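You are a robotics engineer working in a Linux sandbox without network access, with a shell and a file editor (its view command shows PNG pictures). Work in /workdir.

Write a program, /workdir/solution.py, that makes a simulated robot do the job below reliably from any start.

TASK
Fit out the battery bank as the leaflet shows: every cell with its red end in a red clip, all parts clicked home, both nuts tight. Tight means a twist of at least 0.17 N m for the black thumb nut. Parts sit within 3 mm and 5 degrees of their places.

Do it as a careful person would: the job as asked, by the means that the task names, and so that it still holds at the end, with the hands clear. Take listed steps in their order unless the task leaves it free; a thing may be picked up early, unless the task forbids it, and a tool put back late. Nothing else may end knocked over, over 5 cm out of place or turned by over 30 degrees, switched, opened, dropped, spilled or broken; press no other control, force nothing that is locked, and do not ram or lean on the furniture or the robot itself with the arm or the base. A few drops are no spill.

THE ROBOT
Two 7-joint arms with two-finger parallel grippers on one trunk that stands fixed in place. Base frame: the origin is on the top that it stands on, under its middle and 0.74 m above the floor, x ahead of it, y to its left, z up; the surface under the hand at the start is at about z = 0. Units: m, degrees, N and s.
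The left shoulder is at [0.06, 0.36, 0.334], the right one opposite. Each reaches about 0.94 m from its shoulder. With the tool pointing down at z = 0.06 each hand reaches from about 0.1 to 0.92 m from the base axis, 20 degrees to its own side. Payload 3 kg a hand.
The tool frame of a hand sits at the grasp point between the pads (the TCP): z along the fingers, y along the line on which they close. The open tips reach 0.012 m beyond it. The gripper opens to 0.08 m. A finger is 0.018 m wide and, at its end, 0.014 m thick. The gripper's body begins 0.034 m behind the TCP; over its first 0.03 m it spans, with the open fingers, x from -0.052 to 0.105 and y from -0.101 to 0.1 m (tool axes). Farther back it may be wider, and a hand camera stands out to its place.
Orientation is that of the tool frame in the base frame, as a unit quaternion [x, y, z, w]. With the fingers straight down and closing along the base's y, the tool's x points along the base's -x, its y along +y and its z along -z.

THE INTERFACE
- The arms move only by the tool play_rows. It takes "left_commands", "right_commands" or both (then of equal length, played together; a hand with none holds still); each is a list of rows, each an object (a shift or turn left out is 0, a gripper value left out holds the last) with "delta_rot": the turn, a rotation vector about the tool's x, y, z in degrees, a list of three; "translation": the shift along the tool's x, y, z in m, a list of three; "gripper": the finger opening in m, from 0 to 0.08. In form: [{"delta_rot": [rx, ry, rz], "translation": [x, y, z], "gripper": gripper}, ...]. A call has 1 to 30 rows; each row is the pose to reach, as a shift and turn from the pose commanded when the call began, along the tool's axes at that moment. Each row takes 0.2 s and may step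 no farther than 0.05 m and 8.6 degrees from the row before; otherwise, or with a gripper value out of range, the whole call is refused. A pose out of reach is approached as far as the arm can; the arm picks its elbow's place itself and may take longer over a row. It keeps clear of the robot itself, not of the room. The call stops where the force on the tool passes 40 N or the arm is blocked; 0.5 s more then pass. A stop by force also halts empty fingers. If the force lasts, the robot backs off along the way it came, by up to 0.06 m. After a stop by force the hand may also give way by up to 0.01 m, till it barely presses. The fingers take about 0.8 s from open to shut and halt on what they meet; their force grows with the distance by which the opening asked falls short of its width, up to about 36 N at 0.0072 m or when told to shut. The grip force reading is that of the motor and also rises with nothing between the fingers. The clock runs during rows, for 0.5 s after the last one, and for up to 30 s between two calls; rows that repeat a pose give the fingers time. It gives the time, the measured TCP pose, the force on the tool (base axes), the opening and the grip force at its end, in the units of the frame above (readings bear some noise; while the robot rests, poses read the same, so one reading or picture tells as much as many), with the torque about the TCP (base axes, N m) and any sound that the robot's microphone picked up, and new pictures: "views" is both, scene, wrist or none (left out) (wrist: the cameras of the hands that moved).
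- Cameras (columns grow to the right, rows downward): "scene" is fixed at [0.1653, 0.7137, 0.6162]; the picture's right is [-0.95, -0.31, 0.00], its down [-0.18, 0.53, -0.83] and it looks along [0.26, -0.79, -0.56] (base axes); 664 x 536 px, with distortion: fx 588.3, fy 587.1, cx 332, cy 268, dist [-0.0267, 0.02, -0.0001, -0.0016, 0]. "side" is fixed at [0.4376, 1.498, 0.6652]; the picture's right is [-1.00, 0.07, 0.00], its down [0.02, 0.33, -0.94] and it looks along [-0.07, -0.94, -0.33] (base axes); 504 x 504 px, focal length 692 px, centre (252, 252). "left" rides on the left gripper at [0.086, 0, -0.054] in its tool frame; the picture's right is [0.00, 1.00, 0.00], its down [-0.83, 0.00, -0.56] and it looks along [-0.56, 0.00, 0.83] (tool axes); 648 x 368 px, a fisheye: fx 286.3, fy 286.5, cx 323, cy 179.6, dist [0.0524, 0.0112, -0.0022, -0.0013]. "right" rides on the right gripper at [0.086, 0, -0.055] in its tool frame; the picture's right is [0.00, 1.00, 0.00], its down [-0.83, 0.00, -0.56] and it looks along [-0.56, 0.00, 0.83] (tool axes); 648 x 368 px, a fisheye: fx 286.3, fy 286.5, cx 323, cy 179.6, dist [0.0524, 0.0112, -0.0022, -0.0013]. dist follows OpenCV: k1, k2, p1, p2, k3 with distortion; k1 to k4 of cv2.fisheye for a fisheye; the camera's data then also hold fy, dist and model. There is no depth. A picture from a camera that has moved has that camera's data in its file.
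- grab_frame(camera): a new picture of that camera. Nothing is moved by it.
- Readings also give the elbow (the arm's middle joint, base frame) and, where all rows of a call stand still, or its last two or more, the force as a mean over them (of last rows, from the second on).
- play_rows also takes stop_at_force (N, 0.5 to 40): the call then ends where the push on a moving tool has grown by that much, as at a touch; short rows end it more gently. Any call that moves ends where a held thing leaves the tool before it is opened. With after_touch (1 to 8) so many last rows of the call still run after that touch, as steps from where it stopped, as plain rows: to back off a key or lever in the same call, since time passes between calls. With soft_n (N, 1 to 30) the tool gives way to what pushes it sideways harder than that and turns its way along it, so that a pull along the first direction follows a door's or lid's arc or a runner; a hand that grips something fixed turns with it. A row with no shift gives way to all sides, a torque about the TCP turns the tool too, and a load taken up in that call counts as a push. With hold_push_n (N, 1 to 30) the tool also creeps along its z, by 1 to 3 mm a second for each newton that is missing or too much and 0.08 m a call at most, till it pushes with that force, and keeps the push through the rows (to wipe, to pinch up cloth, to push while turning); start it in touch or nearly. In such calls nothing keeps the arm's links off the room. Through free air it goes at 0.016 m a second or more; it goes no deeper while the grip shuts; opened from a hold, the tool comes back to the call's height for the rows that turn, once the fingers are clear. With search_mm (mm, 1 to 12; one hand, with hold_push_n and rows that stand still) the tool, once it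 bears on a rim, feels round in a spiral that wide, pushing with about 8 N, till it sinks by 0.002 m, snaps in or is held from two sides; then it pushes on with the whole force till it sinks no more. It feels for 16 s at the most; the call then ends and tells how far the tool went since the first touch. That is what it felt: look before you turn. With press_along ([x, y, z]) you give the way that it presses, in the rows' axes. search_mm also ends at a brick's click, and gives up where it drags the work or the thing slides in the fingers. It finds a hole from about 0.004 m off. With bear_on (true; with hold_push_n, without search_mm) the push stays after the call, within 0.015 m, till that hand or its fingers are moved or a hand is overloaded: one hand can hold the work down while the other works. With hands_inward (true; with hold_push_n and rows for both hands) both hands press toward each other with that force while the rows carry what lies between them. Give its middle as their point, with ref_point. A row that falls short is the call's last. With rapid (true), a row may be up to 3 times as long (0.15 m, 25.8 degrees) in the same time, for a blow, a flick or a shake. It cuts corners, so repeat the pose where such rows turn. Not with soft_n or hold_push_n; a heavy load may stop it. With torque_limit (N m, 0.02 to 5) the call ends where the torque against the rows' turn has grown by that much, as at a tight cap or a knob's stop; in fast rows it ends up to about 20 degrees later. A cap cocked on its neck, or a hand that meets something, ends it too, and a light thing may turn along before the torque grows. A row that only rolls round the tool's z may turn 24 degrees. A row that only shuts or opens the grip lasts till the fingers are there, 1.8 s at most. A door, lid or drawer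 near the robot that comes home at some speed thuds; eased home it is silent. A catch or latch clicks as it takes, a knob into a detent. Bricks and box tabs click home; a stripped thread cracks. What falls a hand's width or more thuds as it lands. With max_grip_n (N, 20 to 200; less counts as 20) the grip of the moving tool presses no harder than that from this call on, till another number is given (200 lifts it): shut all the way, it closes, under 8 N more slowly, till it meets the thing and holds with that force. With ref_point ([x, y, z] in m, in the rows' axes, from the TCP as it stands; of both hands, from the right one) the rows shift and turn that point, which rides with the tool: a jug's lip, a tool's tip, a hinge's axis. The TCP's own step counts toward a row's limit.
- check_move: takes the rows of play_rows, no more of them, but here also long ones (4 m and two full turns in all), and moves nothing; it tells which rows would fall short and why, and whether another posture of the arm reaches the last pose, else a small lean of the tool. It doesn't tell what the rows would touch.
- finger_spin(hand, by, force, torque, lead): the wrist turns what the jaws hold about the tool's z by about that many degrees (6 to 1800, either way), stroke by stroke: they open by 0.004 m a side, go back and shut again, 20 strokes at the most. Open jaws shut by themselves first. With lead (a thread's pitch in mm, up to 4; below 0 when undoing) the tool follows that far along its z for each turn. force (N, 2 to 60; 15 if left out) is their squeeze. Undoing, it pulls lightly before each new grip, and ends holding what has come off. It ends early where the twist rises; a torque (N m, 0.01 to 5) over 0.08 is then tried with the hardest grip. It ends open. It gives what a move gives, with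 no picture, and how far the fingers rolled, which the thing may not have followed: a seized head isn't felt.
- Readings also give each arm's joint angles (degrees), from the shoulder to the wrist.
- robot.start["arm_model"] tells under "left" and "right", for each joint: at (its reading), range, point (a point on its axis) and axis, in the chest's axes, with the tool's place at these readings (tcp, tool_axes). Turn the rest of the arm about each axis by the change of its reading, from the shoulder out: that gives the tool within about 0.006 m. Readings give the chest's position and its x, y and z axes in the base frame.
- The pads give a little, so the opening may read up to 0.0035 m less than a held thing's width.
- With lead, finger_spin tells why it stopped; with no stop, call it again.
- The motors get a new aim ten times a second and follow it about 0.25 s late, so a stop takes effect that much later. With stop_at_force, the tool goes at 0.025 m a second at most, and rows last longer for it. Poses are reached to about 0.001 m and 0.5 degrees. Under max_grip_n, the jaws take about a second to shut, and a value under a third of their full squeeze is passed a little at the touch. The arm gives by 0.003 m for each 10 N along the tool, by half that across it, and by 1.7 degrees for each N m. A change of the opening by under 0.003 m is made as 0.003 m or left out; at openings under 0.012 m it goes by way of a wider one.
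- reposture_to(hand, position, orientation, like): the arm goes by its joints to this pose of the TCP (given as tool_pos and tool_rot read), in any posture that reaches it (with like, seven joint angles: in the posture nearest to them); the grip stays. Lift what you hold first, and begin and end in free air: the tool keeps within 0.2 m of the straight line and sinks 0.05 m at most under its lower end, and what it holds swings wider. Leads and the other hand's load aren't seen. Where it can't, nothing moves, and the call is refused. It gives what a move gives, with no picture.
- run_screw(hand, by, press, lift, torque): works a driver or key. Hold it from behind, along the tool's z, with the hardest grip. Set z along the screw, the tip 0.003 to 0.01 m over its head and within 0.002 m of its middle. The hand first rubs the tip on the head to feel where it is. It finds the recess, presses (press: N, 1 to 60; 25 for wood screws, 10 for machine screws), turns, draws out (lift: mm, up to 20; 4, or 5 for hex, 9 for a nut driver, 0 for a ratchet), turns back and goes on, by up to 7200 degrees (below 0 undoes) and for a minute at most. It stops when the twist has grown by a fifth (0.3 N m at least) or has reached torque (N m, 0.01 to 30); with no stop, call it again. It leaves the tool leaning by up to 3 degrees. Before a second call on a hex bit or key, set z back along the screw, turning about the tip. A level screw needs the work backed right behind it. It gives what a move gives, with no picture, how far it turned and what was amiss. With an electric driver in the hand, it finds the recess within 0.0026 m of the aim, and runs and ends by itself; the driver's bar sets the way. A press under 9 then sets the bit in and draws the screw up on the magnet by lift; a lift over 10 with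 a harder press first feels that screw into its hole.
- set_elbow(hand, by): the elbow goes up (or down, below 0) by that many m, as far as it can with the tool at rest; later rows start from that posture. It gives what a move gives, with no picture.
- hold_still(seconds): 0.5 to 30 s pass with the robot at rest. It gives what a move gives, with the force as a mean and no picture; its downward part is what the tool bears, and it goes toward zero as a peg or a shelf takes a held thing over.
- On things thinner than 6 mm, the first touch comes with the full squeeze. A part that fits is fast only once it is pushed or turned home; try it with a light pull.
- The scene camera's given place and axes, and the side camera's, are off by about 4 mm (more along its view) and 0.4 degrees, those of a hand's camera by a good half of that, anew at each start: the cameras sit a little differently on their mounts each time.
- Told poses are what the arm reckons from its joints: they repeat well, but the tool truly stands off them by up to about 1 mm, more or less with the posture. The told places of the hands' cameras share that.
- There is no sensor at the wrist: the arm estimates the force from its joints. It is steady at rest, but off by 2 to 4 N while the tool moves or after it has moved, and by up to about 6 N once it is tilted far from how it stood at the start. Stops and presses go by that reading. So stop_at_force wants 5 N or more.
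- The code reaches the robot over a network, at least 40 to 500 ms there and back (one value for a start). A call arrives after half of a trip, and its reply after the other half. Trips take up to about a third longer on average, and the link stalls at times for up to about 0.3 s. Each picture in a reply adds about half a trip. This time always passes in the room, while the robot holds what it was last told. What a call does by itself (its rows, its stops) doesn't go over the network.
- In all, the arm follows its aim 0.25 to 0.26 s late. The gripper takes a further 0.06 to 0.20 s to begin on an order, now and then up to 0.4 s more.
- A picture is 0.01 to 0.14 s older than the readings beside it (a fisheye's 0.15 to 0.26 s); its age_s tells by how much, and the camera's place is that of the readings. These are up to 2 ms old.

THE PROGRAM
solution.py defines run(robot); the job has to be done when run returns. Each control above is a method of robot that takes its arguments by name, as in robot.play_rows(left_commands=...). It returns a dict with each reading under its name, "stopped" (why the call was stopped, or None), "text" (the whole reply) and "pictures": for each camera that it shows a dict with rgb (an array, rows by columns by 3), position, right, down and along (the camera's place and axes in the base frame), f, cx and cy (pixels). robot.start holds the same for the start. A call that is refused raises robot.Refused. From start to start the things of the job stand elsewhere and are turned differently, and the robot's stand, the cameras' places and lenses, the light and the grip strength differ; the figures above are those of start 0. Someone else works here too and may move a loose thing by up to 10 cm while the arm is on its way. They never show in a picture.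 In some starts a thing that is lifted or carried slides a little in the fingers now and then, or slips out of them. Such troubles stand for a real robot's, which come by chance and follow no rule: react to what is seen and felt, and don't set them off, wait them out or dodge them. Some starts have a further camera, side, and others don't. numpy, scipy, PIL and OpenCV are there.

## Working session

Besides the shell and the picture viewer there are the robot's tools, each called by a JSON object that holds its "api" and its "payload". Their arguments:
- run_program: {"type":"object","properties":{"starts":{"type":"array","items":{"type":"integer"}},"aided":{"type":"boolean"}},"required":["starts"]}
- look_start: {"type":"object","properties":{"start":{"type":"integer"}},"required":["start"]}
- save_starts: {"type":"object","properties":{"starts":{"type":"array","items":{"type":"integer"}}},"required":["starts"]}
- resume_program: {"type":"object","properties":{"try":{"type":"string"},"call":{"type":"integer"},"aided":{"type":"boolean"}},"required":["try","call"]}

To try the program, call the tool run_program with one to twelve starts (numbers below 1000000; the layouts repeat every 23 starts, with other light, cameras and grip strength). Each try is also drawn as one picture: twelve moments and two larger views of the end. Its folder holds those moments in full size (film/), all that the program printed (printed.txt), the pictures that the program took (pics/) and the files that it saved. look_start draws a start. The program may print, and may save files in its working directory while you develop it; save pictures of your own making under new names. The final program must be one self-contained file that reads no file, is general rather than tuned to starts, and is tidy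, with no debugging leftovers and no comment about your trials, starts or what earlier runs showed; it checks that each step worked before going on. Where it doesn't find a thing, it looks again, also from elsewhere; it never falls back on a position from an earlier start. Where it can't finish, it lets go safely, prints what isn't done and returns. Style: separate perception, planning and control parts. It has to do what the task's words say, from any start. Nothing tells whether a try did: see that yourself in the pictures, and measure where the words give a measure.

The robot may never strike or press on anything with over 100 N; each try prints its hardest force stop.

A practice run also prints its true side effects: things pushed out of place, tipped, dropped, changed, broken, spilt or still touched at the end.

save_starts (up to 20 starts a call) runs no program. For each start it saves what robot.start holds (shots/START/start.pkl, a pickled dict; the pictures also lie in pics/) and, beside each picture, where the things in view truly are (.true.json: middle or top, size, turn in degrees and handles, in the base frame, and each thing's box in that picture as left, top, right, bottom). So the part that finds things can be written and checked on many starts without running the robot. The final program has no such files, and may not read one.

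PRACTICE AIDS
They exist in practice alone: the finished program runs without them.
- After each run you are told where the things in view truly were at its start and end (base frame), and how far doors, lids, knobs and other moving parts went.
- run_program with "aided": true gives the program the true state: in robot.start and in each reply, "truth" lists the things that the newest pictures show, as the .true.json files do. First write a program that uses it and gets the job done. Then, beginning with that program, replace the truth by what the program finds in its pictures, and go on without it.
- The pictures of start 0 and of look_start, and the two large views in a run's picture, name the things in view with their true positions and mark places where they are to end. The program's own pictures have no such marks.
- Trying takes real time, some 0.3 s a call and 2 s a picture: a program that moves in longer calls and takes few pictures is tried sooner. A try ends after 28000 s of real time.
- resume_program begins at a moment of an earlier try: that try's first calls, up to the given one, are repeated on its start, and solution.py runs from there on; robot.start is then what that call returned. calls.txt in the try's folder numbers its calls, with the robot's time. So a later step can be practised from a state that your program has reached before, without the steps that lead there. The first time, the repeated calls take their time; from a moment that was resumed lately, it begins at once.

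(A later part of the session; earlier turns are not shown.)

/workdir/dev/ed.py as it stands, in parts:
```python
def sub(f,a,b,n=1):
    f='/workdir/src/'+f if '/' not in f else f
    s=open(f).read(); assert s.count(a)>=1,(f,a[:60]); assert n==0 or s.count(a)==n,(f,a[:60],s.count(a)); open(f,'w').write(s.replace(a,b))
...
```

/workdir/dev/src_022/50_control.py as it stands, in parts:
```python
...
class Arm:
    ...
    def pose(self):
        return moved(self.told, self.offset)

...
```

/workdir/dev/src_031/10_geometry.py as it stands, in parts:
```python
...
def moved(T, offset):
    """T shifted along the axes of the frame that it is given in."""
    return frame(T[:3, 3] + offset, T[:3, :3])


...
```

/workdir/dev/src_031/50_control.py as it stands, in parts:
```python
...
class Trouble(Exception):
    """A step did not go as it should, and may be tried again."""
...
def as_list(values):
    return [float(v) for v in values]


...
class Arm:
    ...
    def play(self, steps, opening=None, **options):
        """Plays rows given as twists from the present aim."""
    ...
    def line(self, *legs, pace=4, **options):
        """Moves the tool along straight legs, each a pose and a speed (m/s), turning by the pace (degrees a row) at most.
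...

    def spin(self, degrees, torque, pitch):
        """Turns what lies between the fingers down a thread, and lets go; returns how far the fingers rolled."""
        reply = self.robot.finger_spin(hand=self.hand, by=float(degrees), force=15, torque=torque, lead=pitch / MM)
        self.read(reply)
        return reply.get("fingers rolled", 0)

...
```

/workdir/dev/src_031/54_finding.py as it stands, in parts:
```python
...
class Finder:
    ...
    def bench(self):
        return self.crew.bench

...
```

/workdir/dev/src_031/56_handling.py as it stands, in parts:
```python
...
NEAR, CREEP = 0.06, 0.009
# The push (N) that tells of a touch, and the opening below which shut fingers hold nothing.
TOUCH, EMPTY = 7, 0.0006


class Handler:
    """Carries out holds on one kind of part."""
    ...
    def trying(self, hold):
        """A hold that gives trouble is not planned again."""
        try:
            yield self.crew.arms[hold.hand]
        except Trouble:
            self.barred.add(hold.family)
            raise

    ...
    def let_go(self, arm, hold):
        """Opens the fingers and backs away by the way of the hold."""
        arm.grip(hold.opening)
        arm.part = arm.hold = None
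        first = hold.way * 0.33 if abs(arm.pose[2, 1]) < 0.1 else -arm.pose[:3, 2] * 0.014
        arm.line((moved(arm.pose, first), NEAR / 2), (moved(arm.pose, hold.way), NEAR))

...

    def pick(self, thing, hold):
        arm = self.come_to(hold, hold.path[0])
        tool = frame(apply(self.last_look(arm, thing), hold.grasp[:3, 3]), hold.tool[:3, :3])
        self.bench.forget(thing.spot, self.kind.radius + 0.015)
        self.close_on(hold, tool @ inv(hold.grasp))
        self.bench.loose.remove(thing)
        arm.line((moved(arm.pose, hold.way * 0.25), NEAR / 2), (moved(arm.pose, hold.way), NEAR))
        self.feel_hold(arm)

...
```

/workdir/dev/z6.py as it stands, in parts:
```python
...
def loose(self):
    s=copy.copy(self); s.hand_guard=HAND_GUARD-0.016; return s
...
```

```bash
cd /workdir; cat src/58_fitting.py; cat src/60_job.py
```

```text
# ======================================================================================
# Control: putting parts in their places
# ======================================================================================

# How far above its place a part first meets its clips, its studs or its socket (m).
LEAD_IN = {CELL: 0.012, COVER: 0.018, NUT: 0.015}
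PIN_LENGTH = 0.010
FIRM_PUSH = 24
# The nuts' thread, the twist that they are given (N m) and the turn that runs one down (degrees).
PITCH, TIGHT, RUN_DOWN = 0.001, 0.25, 2150


class Fitter(Handler):
    """Sees one step of the leaflet through."""

    def __init__(self, crew, finder, kind, place):
        super().__init__(crew, kind, place)
        self.finder, self.seated = finder, Thing(kind, place)
        # Whether the part was left at its place, whether it was felt to go home, and how far it was screwed down.
        self.entered, self.home, self.turned = False, False, 0

    def holder(self):
        return next((arm for arm in self.crew.arms.values() if arm.part), None)

    def fetch(self):
        """Finds the part and picks it up, after carrying or drawing it into the open if need be."""
        for _ in range(12):
            thing = self.finder.find(self.kind)
            planner = self.planner(thing)
            holds, _ = planner.plan(planner.picks(thing.pose))
            if holds:
                return self.pick(thing, holds[0])
            if not any(map(planner.reached_seats, HANDS)):
                break
            thing.awkward = True
            if any(other.kind is self.kind and other.credence > 0.5 and not other.awkward for other in self.bench.loose):
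                continue
            hold = planner.any_pick(thing.pose)
            if hold:
                self.pick(thing, hold)
                self.set_down(self.holder())
            elif self.draw_out(thing):
                thing.awkward = False
            else:
                break
        self.barred.clear()
        raise Trouble(f"no way was found to bring the {self.kind.name} to its place")

    def deliver(self):
        """Brings the part from the hand that holds it to its place."""
        first = self.holder().hold
        for _ in range(7):
            holds, meeting = self.planner().plan([self.holder().hold], self.holder().hold is not first)
            if not holds:
                break
            if meeting:
                self.pass_on(*meeting)
            elif self.seat(holds[-1]):
                return
        self.set_down(self.holder())
        raise Trouble(f"the {self.kind.name} could not be brought to its place as it was held")

    def seat(self, hold):
        """Puts the part in its place, unless it turns out to have slid so far that the hold no longer fits."""
        arm = self.come_to(hold, hold.path[0])
        place = hold.tool @ inv(hold.grasp)
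        for attempt in range(3):
            view = self.check_hold(arm)
            tool = place @ arm.hold.grasp
            distance, angle = gap(tool, hold.tool)
            if distance > 0.003 or angle > 5 or self.planner().room_for(tool[None], hold.width)[0] < 0:
                return False
            if self.kind in SOCKETS:
                hiding = [b for thing in self.bench.seated + [Thing(self.kind, arm.part_pose)] for b in thing.boxes()]
                tool = moved(tool, socket_shift(view, SOCKETS[self.kind][1], self.place, hiding))
            self.entered = True
            self.home = self.enter(arm, tool, hold.way, feel=attempt > 0)
            if self.home:
                self.let_go(arm, hold)
                return True
            arm.line((moved(arm.pose, EZ * 0.008), NEAR / 2), (moved(tool, hold.way), NEAR))
            self.feel_hold(arm)
            self.entered = False
        raise Trouble(f"the {self.kind.name} did not find its way in")

    def press(self, arm, depth, push):
        """Goes down by this much and some more, till the push is felt."""
        arm.line((moved(arm.pose, -EZ * (depth + 0.004 + push / STIFFNESS)), CREEP), stop_at_force=push)
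        self.feel_hold(arm)

    def enter(self, arm, tool, way, feel):
        """Lowers the part into its clips, over its studs or into its socket; tells whether it went home."""
        lead = LEAD_IN.get(self.kind, PIN_LENGTH)
        clicks = self.kind not in (COVER, NUT)

        def height():
            return (arm.pose - tool)[2, 3]

        arm.sounds = ""
        if arm.line((moved(tool, way * 0.85), NEAR), (moved(tool, EZ * (lead + 0.003)), NEAR), stop_at_force=TOUCH + 1):
            return False
        if self.kind is COVER or (feel and self.kind is not CELL):
            self.press(arm, height(), TOUCH - 1)
            if height() > 0.003:
                arm.feel_for_hole(0.003, 12)
                if not arm.stopped:
                    return False
        if not clicks:
            self.press(arm, height(), TOUCH + 1)
            return height() < (0.005 if self.kind is COVER else lead - 0.004)
        self.press(arm, height(), FIRM_PUSH)
        if not arm.sounds and height() < lead - 0.004:
            self.press(arm, height(), FIRM_PUSH + 8)
        return "snap" in arm.sounds and height() < 0.003

    @contextlib.contextmanager
    def holding_in_place(self, hold, height):
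        """Grasps the part where it was left, about this high over its place, and lets go of it afterwards."""
        if not hold:
            self.barred.clear()
            raise Trouble(f"no hand gets at the {self.kind.name} in its place")
        self.come_to(hold, hold.path[0])
        arm = self.close_on(hold, moved(self.place, EZ * height))
        try:
            with self.trying(hold):
                yield arm
        finally:
            self.let_go(arm, hold)

    def push_home(self):
        """Gives a part that was left in its clips or its socket another firm push."""
        planner = self.planner()
        seats = [seat for hand in HANDS for seat in planner.reached_seats(hand)]
        if self.home and not seats:
            return
        with self.holding_in_place(min(seats, key=lambda seat: seat.cost, default=None), 0.002) as arm:
            arm.sounds = ""
            self.press(arm, 0.012, TOUCH if self.kind is COVER else FIRM_PUSH + 8)
            self.home |= "snap" in arm.sounds

    def turn_nut(self):
        """Turns the nut for as long as the arm has room for good strokes; tells whether the wrist felt it get tight."""
        planner, longest = self.planner(), 0
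        hold = turning_hold(planner)
        with self.holding_in_place(hold, 0) as arm:
            arm.grip(hold.opening)
            for strokes in range(30):
                start, length = stroke_from(planner.spaces[arm.hand], arm.joints, hand_boxes(hold.opening))
                if length < 0.6 * longest or self.turned > 2.5 * RUN_DOWN:
                    break
                longest = max(longest, length)
                tool = aimed(hold.tool[:3, 3], -EZ, arm.pose[:3, 1]) @ turn(EZ, start)
                if longest < SHORT_STROKE or arm.line((tool, NEAR), pace=8):
                    raise Trouble(f"the {arm.hand} arm has no room to turn the nut")
                if strokes and is_folded(arm.joints):
                    break
                self.turned += arm.spin(length, TIGHT, PITCH)
                if "torque asked for" in arm.stopped:
                    return True
                if "force" in arm.stopped or "room" in arm.stopped:
                    if strokes:
                        break
                    raise Trouble(f"the {arm.hand} hand was stopped in turning the nut")
                if "nothing" in arm.stopped:
                    raise Missing("the nut is not on its stud")
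        return False

    def screw_down(self):
        """Turns the nut till it is tight, from a fresh posture whenever the arm has drifted into a poor one."""
        for _ in range(40):
            if self.turn_nut():
                return
            if self.turned > 2.5 * RUN_DOWN:
                break
        raise Impasse("the nut turns without getting tight")

    def is_seen(self, height=0.0):
        """Checks by eye that the part is in its place, or this high over it."""
        pose = moved(self.place, EZ * height)
        spot = apply(pose, self.kind.middle)
        views = [self.crew.look(min(self.crew.arms.values(), key=lambda arm: np.linalg.norm(arm.pose[:3, 3] - spot)))]
        while not shows_in_place(views[-1], self.kind, pose):
            more = self.finder.look_at(spot, 0.13, 55, views) if len(views) < 3 else []
            if not more:
                thing = self.bench.identify(self.kind.colour, spot, views, True)
                return bool(thing) and thing.kind is self.kind and is_in_place(self.kind, thing.pose, pose)
            views += more
        return True

    def finish(self):
        """Sees to it that a part which was left at its place is tight or clicked home."""
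        if self.kind is NUT:
            self.screw_down()
            if not (self.is_seen() or self.turned > 0.8 * RUN_DOWN):
                raise Trouble("the nut binds before it is down")
        elif not (self.home and self.is_seen()):
            self.push_home()
            if not (self.home or self.is_seen()):
                raise Missing(f"the {self.kind.name} is not seen in its place")
        self.bench.add_seated(self.seated)

    def review(self):
        """Makes sure that a part is still in its place; one that a hand may have run into gets another push."""
        self.bench.seated.remove(self.seated)
        if self.seated.knocked:
            self.seated.knocked = False
            with contextlib.suppress(Trouble):
                self.push_home()
        self.see_through()

    def recover(self, trouble):
        """After trouble: lifts the hands off the work, and looks for what has fallen out of them or is missing."""
        for arm in self.crew.arms.values():
            if arm.pose[2, 3] < 0.075 and self.crew.space(arm).hand_rooms(arm.pose[None], arm.load)[0, :2].min() < 0.004:
                arm.line((moved(arm.pose, EZ * 0.03), NEAR / 2), stop_at_force=15)
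        arm, lost_at = self.holder(), None
        if arm:
            arm.grip(0.0)
            if arm.width < EMPTY:
                arm.part = arm.hold = None
                lost_at = None if self.entered else arm.pose[:3, 3]
            else:
                self.entered = False
        elif self.entered and isinstance(trouble, Missing):
            if not self.is_seen(PITCH * max(RUN_DOWN - self.turned, 0) / 360 * (self.kind is NUT)):
                self.entered, self.home, self.turned, lost_at = False, False, 0, self.place[:3, 3]
        if lost_at is not None:
            self.bench.forget(lost_at, np.inf)
            self.finder.look_round(lost_at * [1, 1, 0])

    def see_through(self):
        """Tries till the part is in its place; a part that is held amiss, or gave trouble twice, is picked up anew."""
        mishaps, trouble = 0, None
        for _ in range(12):
            try:
                if trouble:
                    self.recover(trouble)
                arm = self.holder()
                if arm and (mishaps > 1 or not arm.grips(arm.hold.width)):
                    self.set_down(arm)
                if not (self.entered or self.holder()):
                    mishaps = 0
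                    self.fetch()
                if not self.entered:
                    self.deliver()
                return self.finish()
            except SETBACKS as error:
                print(f"Trying again: {error}.")
                mishaps, trouble = mishaps + 1, error
        if self.holder():
            with contextlib.suppress(Trouble):
                self.set_down(self.holder())
        raise Impasse(f"the {self.kind.name} could not be put in its place")


# ======================================================================================
# The job
# ======================================================================================

# How near to an arm's axis (m) a part lies too close for any grasp.
CORNER = 0.165


def places(bench):
    return [(kind, bench.board @ frame(np.array(place) * MM)) for kind, place in STEPS]


def clear_corners(crew, finder):
    """Draws parts that lie close by an arm's foot into the open, while the bare board leaves the hands most room."""
    def cornered(thing):
        return min(axis_distances(crew.models, thing.spot).values()) < CORNER

    for _ in range(6):
        thing = next((t for t in crew.bench.loose if cornered(t) and t.credence > 0.5 and not t.awkward), None)
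        if not thing:
            break
        with contextlib.suppress(*SETBACKS):
            thing = finder.inspect(thing)
            if thing and cornered(thing):
                thing.awkward = True
                if Handler(crew, thing.kind, dict(places(crew.bench))[thing.kind]).draw_out(thing):
                    finder.inspect(thing)


def fit_out(crew, finder, done):
    """Takes the leaflet's steps in their order. Parts are checked again after a knock, and before the cover or the link goes on."""
    exposed = []
    for kind, place in places(crew.bench):
        for earlier in exposed if kind in (COVER, LINK) else ():
            earlier.review()
        fitter = Fitter(crew, finder, kind, place)
        fitter.see_through()
        done.append(kind)
        exposed = [] if kind in (COVER, NUT) else exposed + [fitter]
        for earlier in exposed:
            if earlier.seated.knocked:
                earlier.review()


def run(robot):
    crew, done = Crew(robot), []
    finder = Finder(crew)
    try:
        finder.take_bearings()
        clear_corners(crew, finder)
        fit_out(crew, finder, done)
        print("All parts are in their places and both nuts are tight.")
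    except (Impasse, *SETBACKS) as reason:
        print(f"Stopped: {reason}. Not done: " + ", ".join(kind.name for kind, _ in STEPS[len(done):]) + ".")
    for arm in crew.arms.values():
        with contextlib.suppress(Trouble):
            crew.park(arm)
```

```bash
cd /workdir; grep -n "way" src/46_grasps.py src/48_plans.py | head -40; cat dev/pb.sh; ls runs 2>/dev/null | tail -3; ls -d */
```

```text
src/46_grasps.py:19:        """These grasps on the part turned in each of the ways that leave it the same."""
src/46_grasps.py:50:    """The room that a hand's boxes take while it backs away along its z."""
src/48_plans.py:7:# The degrees that a joint has to keep from its ends on a straight way.
src/48_plans.py:12:    """One hand's grasp on a part at one spot, and the straight way that the hand comes and goes by."""
src/48_plans.py:14:    def __init__(self, hand, grasp, width, cost=0.0, tool=None, opening=None, ways=(), seats=False):
src/48_plans.py:16:        self.tool, self.opening, self.ways, self.seats = tool, opening, ways, seats
src/48_plans.py:17:        self.way = self.path = self.room = self.lack = self.tried = None
src/48_plans.py:27:    """Chooses grasps and postures that bring one part to its place, by way of the other hand if need be."""
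src/48_plans.py:88:        """The ways to put the part in its place with these grasps: grasp number, tool, opening and cost."""
src/48_plans.py:110:        """What speaks against each posture: a long way, joints near their ends, a straight elbow, little room."""
src/48_plans.py:127:        """Gives a hold the way and the postures by which the arm comes to it; returns their cost, or None."""
src/48_plans.py:133:        rows = [(way, np.array([moved(hold.tool, way * share) for share in np.linspace(0, 1, 5)])) for way in hold.ways]
src/48_plans.py:146:        for way, tools in rows if usable else ():
src/48_plans.py:148:            found += [(spare[k] < 3.5, costs[usable[k]], way, paths[k]) for k in np.flatnonzero(spare)]
src/48_plans.py:153:        cramped, cost, hold.way, path = min(found, key=lambda option: option[0])
src/48_plans.py:155:        return cost + 100 * (np.linalg.norm(hold.ways[0]) - np.linalg.norm(hold.way)) + 2 * cramped
src/48_plans.py:279:        """One of these holds and the next on the way to the part's place, with the meeting of the hands if that is a pass.
src/48_plans.py:284:        ways = [(passes, least) for least in self.PASS_ROOMS for passes in (0, 1)]
src/48_plans.py:285:        return (holds, None) if holds else self.passing(starts, sorted(ways, key=lambda way: passed * way[0]))
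src/48_plans.py:287:    def passing(self, starts, ways):
src/48_plans.py:288:        """The first pass from hand to hand, by the first way that works: a number of later passes and a least clearance."""
src/48_plans.py:289:        for passes, least in ways:
#!/bin/bash
# pb.sh "DO-expression" GO_ON : practice build with tracer
cd /workdir; (cat dev/head.py src/[1-8]*.py; echo; echo "DO=list(${1:-range(18)}); GO_ON=${2:-0}; CAP=${CAP:-2400}"; cat dev/probe.py $3) > solution.py; python -m pyflakes solution.py 2>/dev/null | head; python -c "import solution"
031_start46
031_start54
032_start29
dev/
pics/
runs/
shots/
src/
start0/
view/
```

```bash
cd /workdir; sed -n 1,160p src/48_plans.py; cat dev/probe.py; ls runs/031_start29 | head; tail -30 runs/031_start29/calls.txt | cut -c1-220
```

```text
# ======================================================================================
# Planning: from where a part is to its place
# ======================================================================================

HANDS = ("left", "right")
OTHER = {"left": "right", "right": "left"}
# The degrees that a joint has to keep from its ends on a straight way.
LEAST_SPARE = 1.2


class Hold:
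    """One hand's grasp on a part at one spot, and the straight way that the hand comes and goes by."""

    def __init__(self, hand, grasp, width, cost=0.0, tool=None, opening=None, ways=(), seats=False):
        self.hand, self.grasp, self.width, self.cost = hand, grasp, width, cost
        self.tool, self.opening, self.ways, self.seats = tool, opening, ways, seats
        self.way = self.path = self.room = self.lack = self.tried = None
        self.skew = 0

    def family(self):
        """Holds of one family are so alike that the arm reaches all of them or none."""
        return self.tool is not None and (self.hand, self.seats, bearing_of(self.tool))


class Planner:
    """Chooses grasps and postures that bring one part to its place, by way of the other hand if need be."""

    HOVER = 0.05
    SEAT_WAYS = (EZ * 0.04, EZ * 0.028)
    PASS_OPENING = 0.011
    # The clearance wanted between two hands that pass a part, and the least that will do.
    PASS_ROOMS = (0.0035, 0.002)

    def __init__(self, models, boxes, joints, kind, place, barred=()):
        self.models, self.joints, self.kind, self.place = models, joints, kind, place
        self.boxes = np.array(list(boxes) + POLE + [b for model in models.values() for b in foot_boxes(model)])
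        self.alone = {hand: Space(models[hand], boxes) for hand in HANDS}
        self.spaces = {hand: self.alone[hand].beside(models[OTHER[hand]], READY, hand_boxes(FULL_OPENING))
                       for hand in HANDS}
        self.grasps = Grasps.of(kind)
        self.barred, self.misses = barred, collections.Counter()
        self.reached_seats, self.takers = functools.cache(self.reached_seats), functools.cache(self.takers)

    def room_for(self, tools, openings):
        """The clearance of a hand from the things on the bench at each of the tool frames."""
        return least_gaps(placed(hand_boxes(openings), tools), self.boxes, 0.004)

    def openings(self, tools, widths, spares, least, wanted):
        """For each tool frame: the best opening beyond the part's width (0 if none has the least room), and its cost."""
        openings, costs = np.zeros(len(tools)), np.full(len(tools), np.inf)
        shut = self.room_for(tools, widths)
        for spare in spares:
            narrow = 60 * (spares[0] - np.minimum(spare, FULL_OPENING - widths))
            todo = np.flatnonzero((costs > narrow) & (shut > least) & (widths + spares[-1] <= FULL_OPENING))
            wide = np.minimum(widths[todo] + spare, FULL_OPENING)
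            room = np.minimum(self.room_for(tools[todo], wide), shut[todo])
            cost = np.where(room > least, narrow[todo] + 400 * np.maximum(wanted - room, 0), np.inf)
            better = cost < costs[todo]
            openings[todo[better]], costs[todo[better]] = wide[better], cost[better]
        return openings, costs

    def picks(self, pose, skew=0):
        """The holds on a part that lies at this pose, best first; a hand that comes askew by some degrees turns the part."""
        tools = moved(pose, EZ * max(-self.kind.shape.lowest(pose), 0)) @ self.grasps.frames
        tools[:, :3, :3] = turn(EZ, skew)[:3, :3] @ tools[:, :3, :3]
        keep = (lean_of(tools) < 66) & (np.abs(tools[:, 2, 1]) < 0.6)
        keep[keep] = floor_gaps(placed(hand_boxes(self.grasps.widths[keep]), tools[keep])) > 0.0008
        if skew:
            turned = tools[keep] @ np.linalg.inv(self.grasps.frames[keep])
            keep[keep] = least_gaps(placed(np.array(self.kind.shape.boxes(np.eye(4))), turned), self.boxes) > 0.001
        grasps, tools = self.grasps[keep], tools[keep]
        spares = (0.024, 0.017) if skew else (0.016, 0.010, 0.0065, 0.004, 0.003)
        openings, tight = self.openings(tools, grasps.widths, spares, 0.0002, 0.003)
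        costs = grasps.costs + (lean_of(tools) / 35) ** 2 + 4 * np.abs(tools[:, 2, 1]) + tight
        holds = [Hold(hand, grasps.frames[k], grasps.widths[k], costs[k], tools[k], openings[k],
                      [unit(EZ * up - tools[k, :3, 2]) * self.HOVER for up in ((100, 0.5) if abs(tools[k, 2, 1]) < 0.1 else (0,))])
                 for k in np.argsort(costs) if openings[k] for hand in HANDS]
        for hold in holds:
            hold.skew = skew
        return holds

    def any_pick(self, pose):
        """A hold that just lifts a part off the bench, askew if it has to be."""
        return next((hold for skew in (0, 10, -10, 20, -20) for hold in self.picks(pose, skew) if self.reaches(hold)), None)

    def seatings(self, grasps, twins):
        """The ways to put the part in its place with these grasps: grasp number, tool, opening and cost."""
        tools = (self.place @ twins)[:, None] @ grasps.frames
        slant = np.abs(tools[..., 2, 1])
        off_middle = np.linalg.norm((tools[..., :3, 3] + 0.006 * tools[..., :3, 2] - self.place[:3, 3])[..., :2], axis=-1)
        allowed = (lean_of(tools) < 50) & (off_middle < 0.016) & (slant < (0.55 if self.kind is CELL else 0.2))
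        index = np.nonzero(allowed)[1]
        grasps, tools = grasps[index], tools[allowed]
        openings, tight = self.openings(tools, grasps.widths, (0.010, 0.006, 0.0025), 0.0002, 0)
        deeper = self.room_for(shift(z=-0.002) @ tools, grasps.widths)
        costs = (grasps.costs + (lean_of(tools) / 18) ** 2 + 100 * off_middle[allowed] + 3 * slant[allowed] + tight / 2
                 + 800 * np.maximum(-deeper, 0))
        return [(index[k], tools[k], openings[k], costs[k]) for k in np.argsort(costs) if openings[k]]

    def seat(self, hand, grasp, width, tool, opening, cost):
        return Hold(hand, grasp, width, cost, tool, opening, self.SEAT_WAYS, seats=True)

    def seat_holds(self):
        return [self.seat(hand, self.grasps.frames[k], self.grasps.widths[k], *rest)
                for k, *rest in self.seatings(self.grasps, self.kind.twins[:1]) for hand in HANDS]

    def posture_costs(self, hand, postures, room):
        """What speaks against each posture: a long way, joints near their ends, a straight elbow, little room."""
        return (0.25 * effort(self.joints[hand], postures) + 0.15 * effort(READY, postures)
                + 0.12 * np.maximum(16 - self.models[hand].spare(postures), 0)
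                + 0.04 * np.maximum(70 - postures[:, 3], 0) + 40 * np.maximum(0.03 - room, 0))

    @staticmethod
    def paths_along(space, postures, tools, load):
        """The postures by which an arm follows a row of tool frames from each posture, and the degrees that its joints
        keep to spare; 0 where it has no room."""
        paths, arrived = space.model.follow(postures, tools)
        spare = space.model.spare(paths).min(1) * arrived * (paths[..., 3].min(1) >= 36)
        fit = spare >= LEAST_SPARE
        if fit.any():
            fit[fit] = space.link_room(np.concatenate(paths[fit]), load).reshape(-1, len(tools)).min(1) >= 0
        return paths, spare * fit

    def find_path(self, space, hold):
        """Gives a hold the way and the postures by which the arm comes to it; returns their cost, or None."""
        load, hold.lack = hand_boxes(hold.opening), np.inf
        postures = space.model.postures(hold.tool, 0.5, 2.5)
        postures = postures[postures[:, 3] > 40]
        if not len(postures):
            return None
        rows = [(way, np.array([moved(hold.tool, way * share) for share in np.linspace(0, 1, 5)])) for way in hold.ways]
        rooms = [space.hand_room(tools, load, 0.002).min() for _, tools in rows]
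        rows, hold.lack = [row for row, room in zip(rows, rooms) if room >= 0], -max(rooms)
        if not rows:
            return None
        postures = postures[np.unique(postures // 7, axis=0, return_index=True)[1]]
        postures = postures[np.argsort(self.posture_costs(hold.hand, postures, 1))]
        if len(postures) > 70:
            postures = postures[np.unique(np.geomspace(10, len(postures) + 9, 60).round().astype(int)) - 10]
        room = space.link_room(postures, load)
        costs, hold.lack = self.posture_costs(hold.hand, postures, room), -room.max()
        usable = [k for k in np.argsort(costs) if room[k] > 0.002]
        usable, found = usable[:3] + usable[3:9:3] + usable[9::6], []
        for way, tools in rows if usable else ():
            paths, spare = self.paths_along(space, postures[usable], tools, load)
            found += [(spare[k] < 3.5, costs[usable[k]], way, paths[k]) for k in np.flatnonzero(spare)]
            if (spare >= 3.5).any():
                break
        if not found:
            return None
        cramped, cost, hold.way, path = min(found, key=lambda option: option[0])
        hold.path = path[::-1]
        return cost + 100 * (np.linalg.norm(hold.ways[0]) - np.linalg.norm(hold.way)) + 2 * cramped

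    def reaches(self, hold):
        """Whether the arm can come to a hold on the bench; the hold then has its path. Near misses count little."""
        if hold.tool is not None and not hold.tried and hold.family not in self.barred and self.misses[hold.family] < 4:
            hold.cost += 0.4 * (self.find_path(self.spaces[hold.hand], hold) or 0)


# ---- practice tracer ----
import sys, traceback
np.set_printoptions(precision=1, suppress=True, linewidth=200)
_LOG=open('log.txt','w',buffering=1); _S=dict(n=0,t=0,truth=[],crew=None,pics=0); _REC=[]; _VIEWS={}
def log(*a): print(*a,file=_LOG)
def _B(p):
    b=_S['crew'].bench; return (apply(inv(b.board),p) if b else np.array(p))*1000
class _Proxy:
    def __init__(s,r): s.r=r; s.start=r.start; s.Refused=r.Refused
    def __getattr__(s,name):
        f=getattr(s.r,name)
        def g(**k):
            h=k.get('hand') or k.get('camera') or ('left' if 'left_commands' in k else 'right')
            try: r=f(**k)
            except s.Refused as e:
                _S['n']+=1; log('  #%d REFUSED'%_S['n'],name,h,e,np.round(k.get('like',[]))); raise
            _S['n']+=1
            if name=='grab_frame': _S['truth']=r.get('truth',[]); _S['pics']+=1; return r
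            if name=='check_move': log('  #%d check'%_S['n'],r['text'][:150]); return r
            _S['t']=r['time']
            if _S['t']>CAP: raise SystemError('time cap')
            o={a:b for a,b in k.items() if a in('stop_at_force','hold_push_n','search_mm','by')}
            rows=k.get(h+'_commands')
            if rows: o['n']=len(rows); o['d']=np.array(rows[-1]['translation'])*1000; 
            if rows and 'gripper' in rows[0]: o={'grip':round(rows[0]['gripper']*1000,1)}
            x={a:(b.split('): ')[-1][:70] if a=='stopped' else b) for a,b in r.items() if not a.startswith(('left','right','chest','stop' + 's so','stopped in')) and a not in('text','pictures','truth','time') and b}
            if name!='grab_frame' or x: log('  #%d %.0f'%(_S['n'],r['time']),name[:4],h[0],o or '','p',_B(r[h+'_tool_pos']),'f',np.array(r[h+'_ft_force']),'w %.1f'%(r[h+'_width']*1000),np.round(r[h+'_joint angles']).astype(int) if name[:4] in('repo','fing') or _S.get('step') in (7,8) else '',x or '')
            return r
        return g
def _wrap(owner,name,after):
    f=owner[name] if isinstance(owner,dict) else getattr(owner,name)
    def g(*a,**k):
        t=time.process_time(); r=f(*a,**k); after(r,time.process_time()-t,*a); return r
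    if isinstance(owner,dict): owner[name]=g
    else: setattr(owner,name,g)
_NAMES={'cell':'battery cell','cover':'cell cover','nut':'black thumb nut'}
def _err(kind,pose):
    lo=np.min([s.low for s in kind.shape.solids],0); hi=np.max([s.high for s in kind.shape.solids],0); c=apply(pose,(lo+hi)/2)
    m=[t for t in _S['truth'] if t['name']==_NAMES.get(kind.name,kind.name)]
    if not m: return ''
    t=min(m,key=lambda t:np.linalg.norm(c-t['centre']))
    return 'err %s tilt %.0f/%d'%((c-t['centre'])*1000,np.degrees(np.arccos(np.clip(pose[2,2],-1,1))),t['tilt'])
def _tw(T): return untwist(T)*[1000,1000,1000,57.3,57.3,57.3]
def _look(v,t,crew,arm):
    _S['view']=v; v.call=_S['n']; _VIEWS[v.call]=v_meta=dict(hand=v.hand,pose=v.pose,told=None,hands=np.float32(v.hands),balls=np.float32(v.balls),boxes=np.float32(v.boxes),tones=v.tones,tool=arm.pose,truth=_S['truth'])
_wrap(Crew,'look',_look)
def _insp(r,t,f,thing):
    log('inspect',thing.kind.name,_B(thing.spot),'->',r and '%s %s cr %.2f lead %.0f flat %d %s'%(r.kind.name,_B(r.spot),r.credence,r.lead,r.flat,_err(r.kind,r.pose)),'%.1fs'%t,'view',max(_VIEWS))
_wrap(Finder,'inspect',_insp)
def _ident(r,t,b,colour,spot,views,thorough,*a):
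    if thorough: _REC.append(('identify',colour,spot,[v.call for v in views],r and (r.kind.name,r.pose)))
_wrap(Bench,'identify',_ident)
def _held(r,t,kind,view,tool,grasp,rnd):
    r,q=r; _REC.append(('held',kind.name,view.call,tool,grasp,r)); log('held',kind.name,'view',view.call,_tw(inv(tool)@r@grasp),'q %.2f'%q,_err(kind,r),'%.1fs'%t)
_wrap(globals(),'fit_held',_held)
def _sock(r,t,view,shape,place,hiding): log('socket',r*1000)
_wrap(globals(),'socket_shift',_sock)
def _shifted(r,t,view,shape,pose,spread):
    kind=next((k for k,_ in STEPS if k.shape is shape),None)
    if kind: _REC.append(('last',kind.name,view.call,pose,r[0])); log('last look',kind.name,'view',view.call,(r[0]-pose)[:3,3]*1000,'q %.2f'%r[1],_err(kind,r[0]))
_wrap(globals(),'fit_shifted',_shifted)
def _plan(r,t,p,starts,*a):
    log('plan',p.kind.name,len(starts),r[0] and [(h.hand[0],round(h.width*1000),h.opening and round(h.opening*1000),h.tool is not None and round(float(lean_of(h.tool)))) for h in r[0]],'%.1fs'%t)
_wrap(Planner,'plan',_plan)
def _drag(r,t,p,thing,*a): log('drag',r and (r[0].hand,lean_of(r[0].tool).round(),r[0].opening,r[0].path[-1].round(),r[1]*1000),'%.1fs'%t)
_wrap(globals(),'drag_of',_drag)
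def _anew(r,t,*a):
    if not r: log('taking anew: none')
_wrap(Planner,'taking_anew',_anew)
_SEEN={}
def _inpl(r,t,view,kind,place):
    if view.call in _SEEN: return
    _SEEN[view.call]=r; pose,(seen,)=refine([view],kind.shape,place,(4,3,2,1.5),near_pose(place,[0.002]*3+[0.05]*3),slack=SLACK)
    _REC.append(('seen',kind.name,view.call,place,pose)); log('confirm',kind.name,'view',view.call,r,_tw(inv(place)@pose),'q %.2f'%agreement(view,kind.shape,seen),_err(kind,place))
_wrap(globals(),'shows_in_place',_inpl)
def _state(tag):
    c=_S['crew']; b=c.bench
    _REC.append(('state',tag,_S['n'],dict(board=b.board,leaflet=b.leaflet,cal={h:(np.eye(4),np.zeros(3),a.mount) for h,a in c.arms.items()},joints={h:a.joints for h,a in c.arms.items()},
        loose=[(t.kind.name,t.pose,t.credence,t.inspected) for t in b.loose],seated=[(t.kind.name,t.pose) for t in b.seated])))
    pickle.dump((_VIEWS,_REC),open('rec.pkl','wb'))
def _bear(r,t,f):
    log('bearings',f.bench.board[:3,3]*1000,'%.0fs'%t,[(x.kind.name,tuple(_B(x.spot).round().astype(int).tolist()),round(float(x.credence),1)) for x in f.bench.loose])
_wrap(Finder,'take_bearings',_bear)
def _knock(r,t,c,arm):
    if 'force' in arm.stopped: log('KNOCK',[x.kind.name for x in c.bench.seated if x.knocked] if c.bench else '')
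_wrap(Crew,'note_knock',_knock)
def _any(r,t,p,pose): log('any pick',r and (r.hand,r.skew,lean_of(r.tool).round(),round(r.opening*1000)),'%.1fs'%t)
_wrap(Planner,'any_pick',_any)
def _tch(r,t,p,th,m,rnd): log('touches',m,len(r),'%.1fs'%t)
_wrap(globals(),'touches_on',_tch)
_init=Crew.__init__
def _ci(s,r): _S['crew']=s; _init(s,r)
Crew.__init__=_ci
_see=Fitter.see_through; _OUT=[]
def _st(f):
    if f.entered: log('--- review',f.kind.name); return _see(f)
    k=_S['step']=_S.get('step',-1)+1
    if k not in DO: return
    log('=== step',k,f.kind.name,'call',_S['n'],'t %.0f'%_S['t']); _state(k); t0=_S['t']
    try: _see(f)
    except Exception as e:
        if not GO_ON or isinstance(e,SystemError): raise
        if not isinstance(e,(Trouble,Impasse)): traceback.print_exc(limit=-2,file=sys.stdout); log(traceback.format_exc())
        print(e); _OUT.append('%d:FAIL'%k); f.review=lambda:None
        for a in f.crew.arms.values():
            if a.part: a.grip(0.06); a.part=a.hold=None
    else: _OUT.append('%d:%.0f'%(k,_S['t']-t0))
Fitter.see_through=_st
_rec=Fitter.recover
def _rc(f,e): log('TROUBLE',e,'' if isinstance(e,Trouble) else ''.join(traceback.format_exception(e))); _state('trouble'); _rec(f,e)
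Fitter.recover=_rc
_run=run
def run(robot):
    try: _run(_Proxy(robot))
    except Exception: traceback.print_exc(limit=-3,file=sys.stdout); log(traceback.format_exc())
    if _S['crew'].bench: _state('end')
    print(' '.join(_OUT),'| t %.0f pics %d cpu %.0f'%(_S['t'],_S['pics'],time.process_time()))
calls.txt
film
film.png
pics
printed.txt
solution.py
590 1477.0 s reposture_to
591 1477.2 s grab_frame
592 1479.7 s reposture_to
593 1479.9 s grab_frame
594 1483.6 s reposture_to
595 1483.9 s grab_frame
596 1487.5 s reposture_to
597 1487.8 s grab_frame
598 1491.2 s play_rows
599 1493.3 s reposture_to
600 1493.5 s grab_frame
601 1496.8 s play_rows
602 1498.1 s play_rows
603 1499.8 s play_rows
604 1501.2 s reposture_to
605 1502.5 s play_rows
606 1503.4 s play_rows
607 1504.9 s reposture_to
608 1506.2 s play_rows
609 1507.2 s play_rows
610 1510.2 s reposture_to
611 1511.5 s play_rows
612 1512.5 s play_rows
613 1515.4 s reposture_to
614 1519.4 s reposture_to
615 1521.2 s reposture_to
616 1525.4 s play_rows
617 1526.7 s play_rows
618 1529.1 s play_rows
619 1531.8 s reposture_to
```

```bash
cd /workdir/dev; python - <<'EOF'
from ed import *
sub('50_control.py','''    def spin(self, degrees''','''    def pull_up(self, pull):
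        """Pulls straight up for a few seconds, and follows as far as what the hand holds gives way."""
        self.play([np.zeros(6)] * 15, hold_push_n=pull, press_along=as_list(self.pose[2, :3]))

    def spin(self, degrees''')
sub('56_handling.py','''TOUCH, EMPTY = 7, 0.0006
''','''TOUCH, EMPTY = 7, 0.0006
# The pull (N) that tells of a part that sticks, and the one that eases it out.
STUCK, STEADY_PULL = 14, 25
''')
sub('56_handling.py','''    def pick(self, thing, hold):''','''    def lift(self, arm, hold):
        """Takes up the part between the fingers. One that sticks is eased out by a steady pull, or else let go."""
        start = arm.pose
        if "force" not in arm.line((moved(start, hold.way), NEAR / 2), stop_at_force=STUCK):
            return
        with self.trying(hold):
            for _ in range(12):
                arm.pull_up(STEADY_PULL)
                if arm.pose[2, 3] - start[2, 3] > 0.025:
                    return
            self.let_go(arm, hold)
            raise Trouble(f"the {self.kind.name} is stuck where it lies")

    def pick(self, thing, hold):''')
sub('56_handling.py','''        self.bench.loose.remove(thing)
        arm.line((moved(arm.pose, hold.way * 0.25), NEAR / 2), (moved(arm.pose, hold.way), NEAR))
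''','''        self.lift(arm, hold)
        self.bench.loose.remove(thing)
''')
EOF
cd ..; CAP=900 dev/pb.sh "[13]" 1
```

```text
(no output)
```

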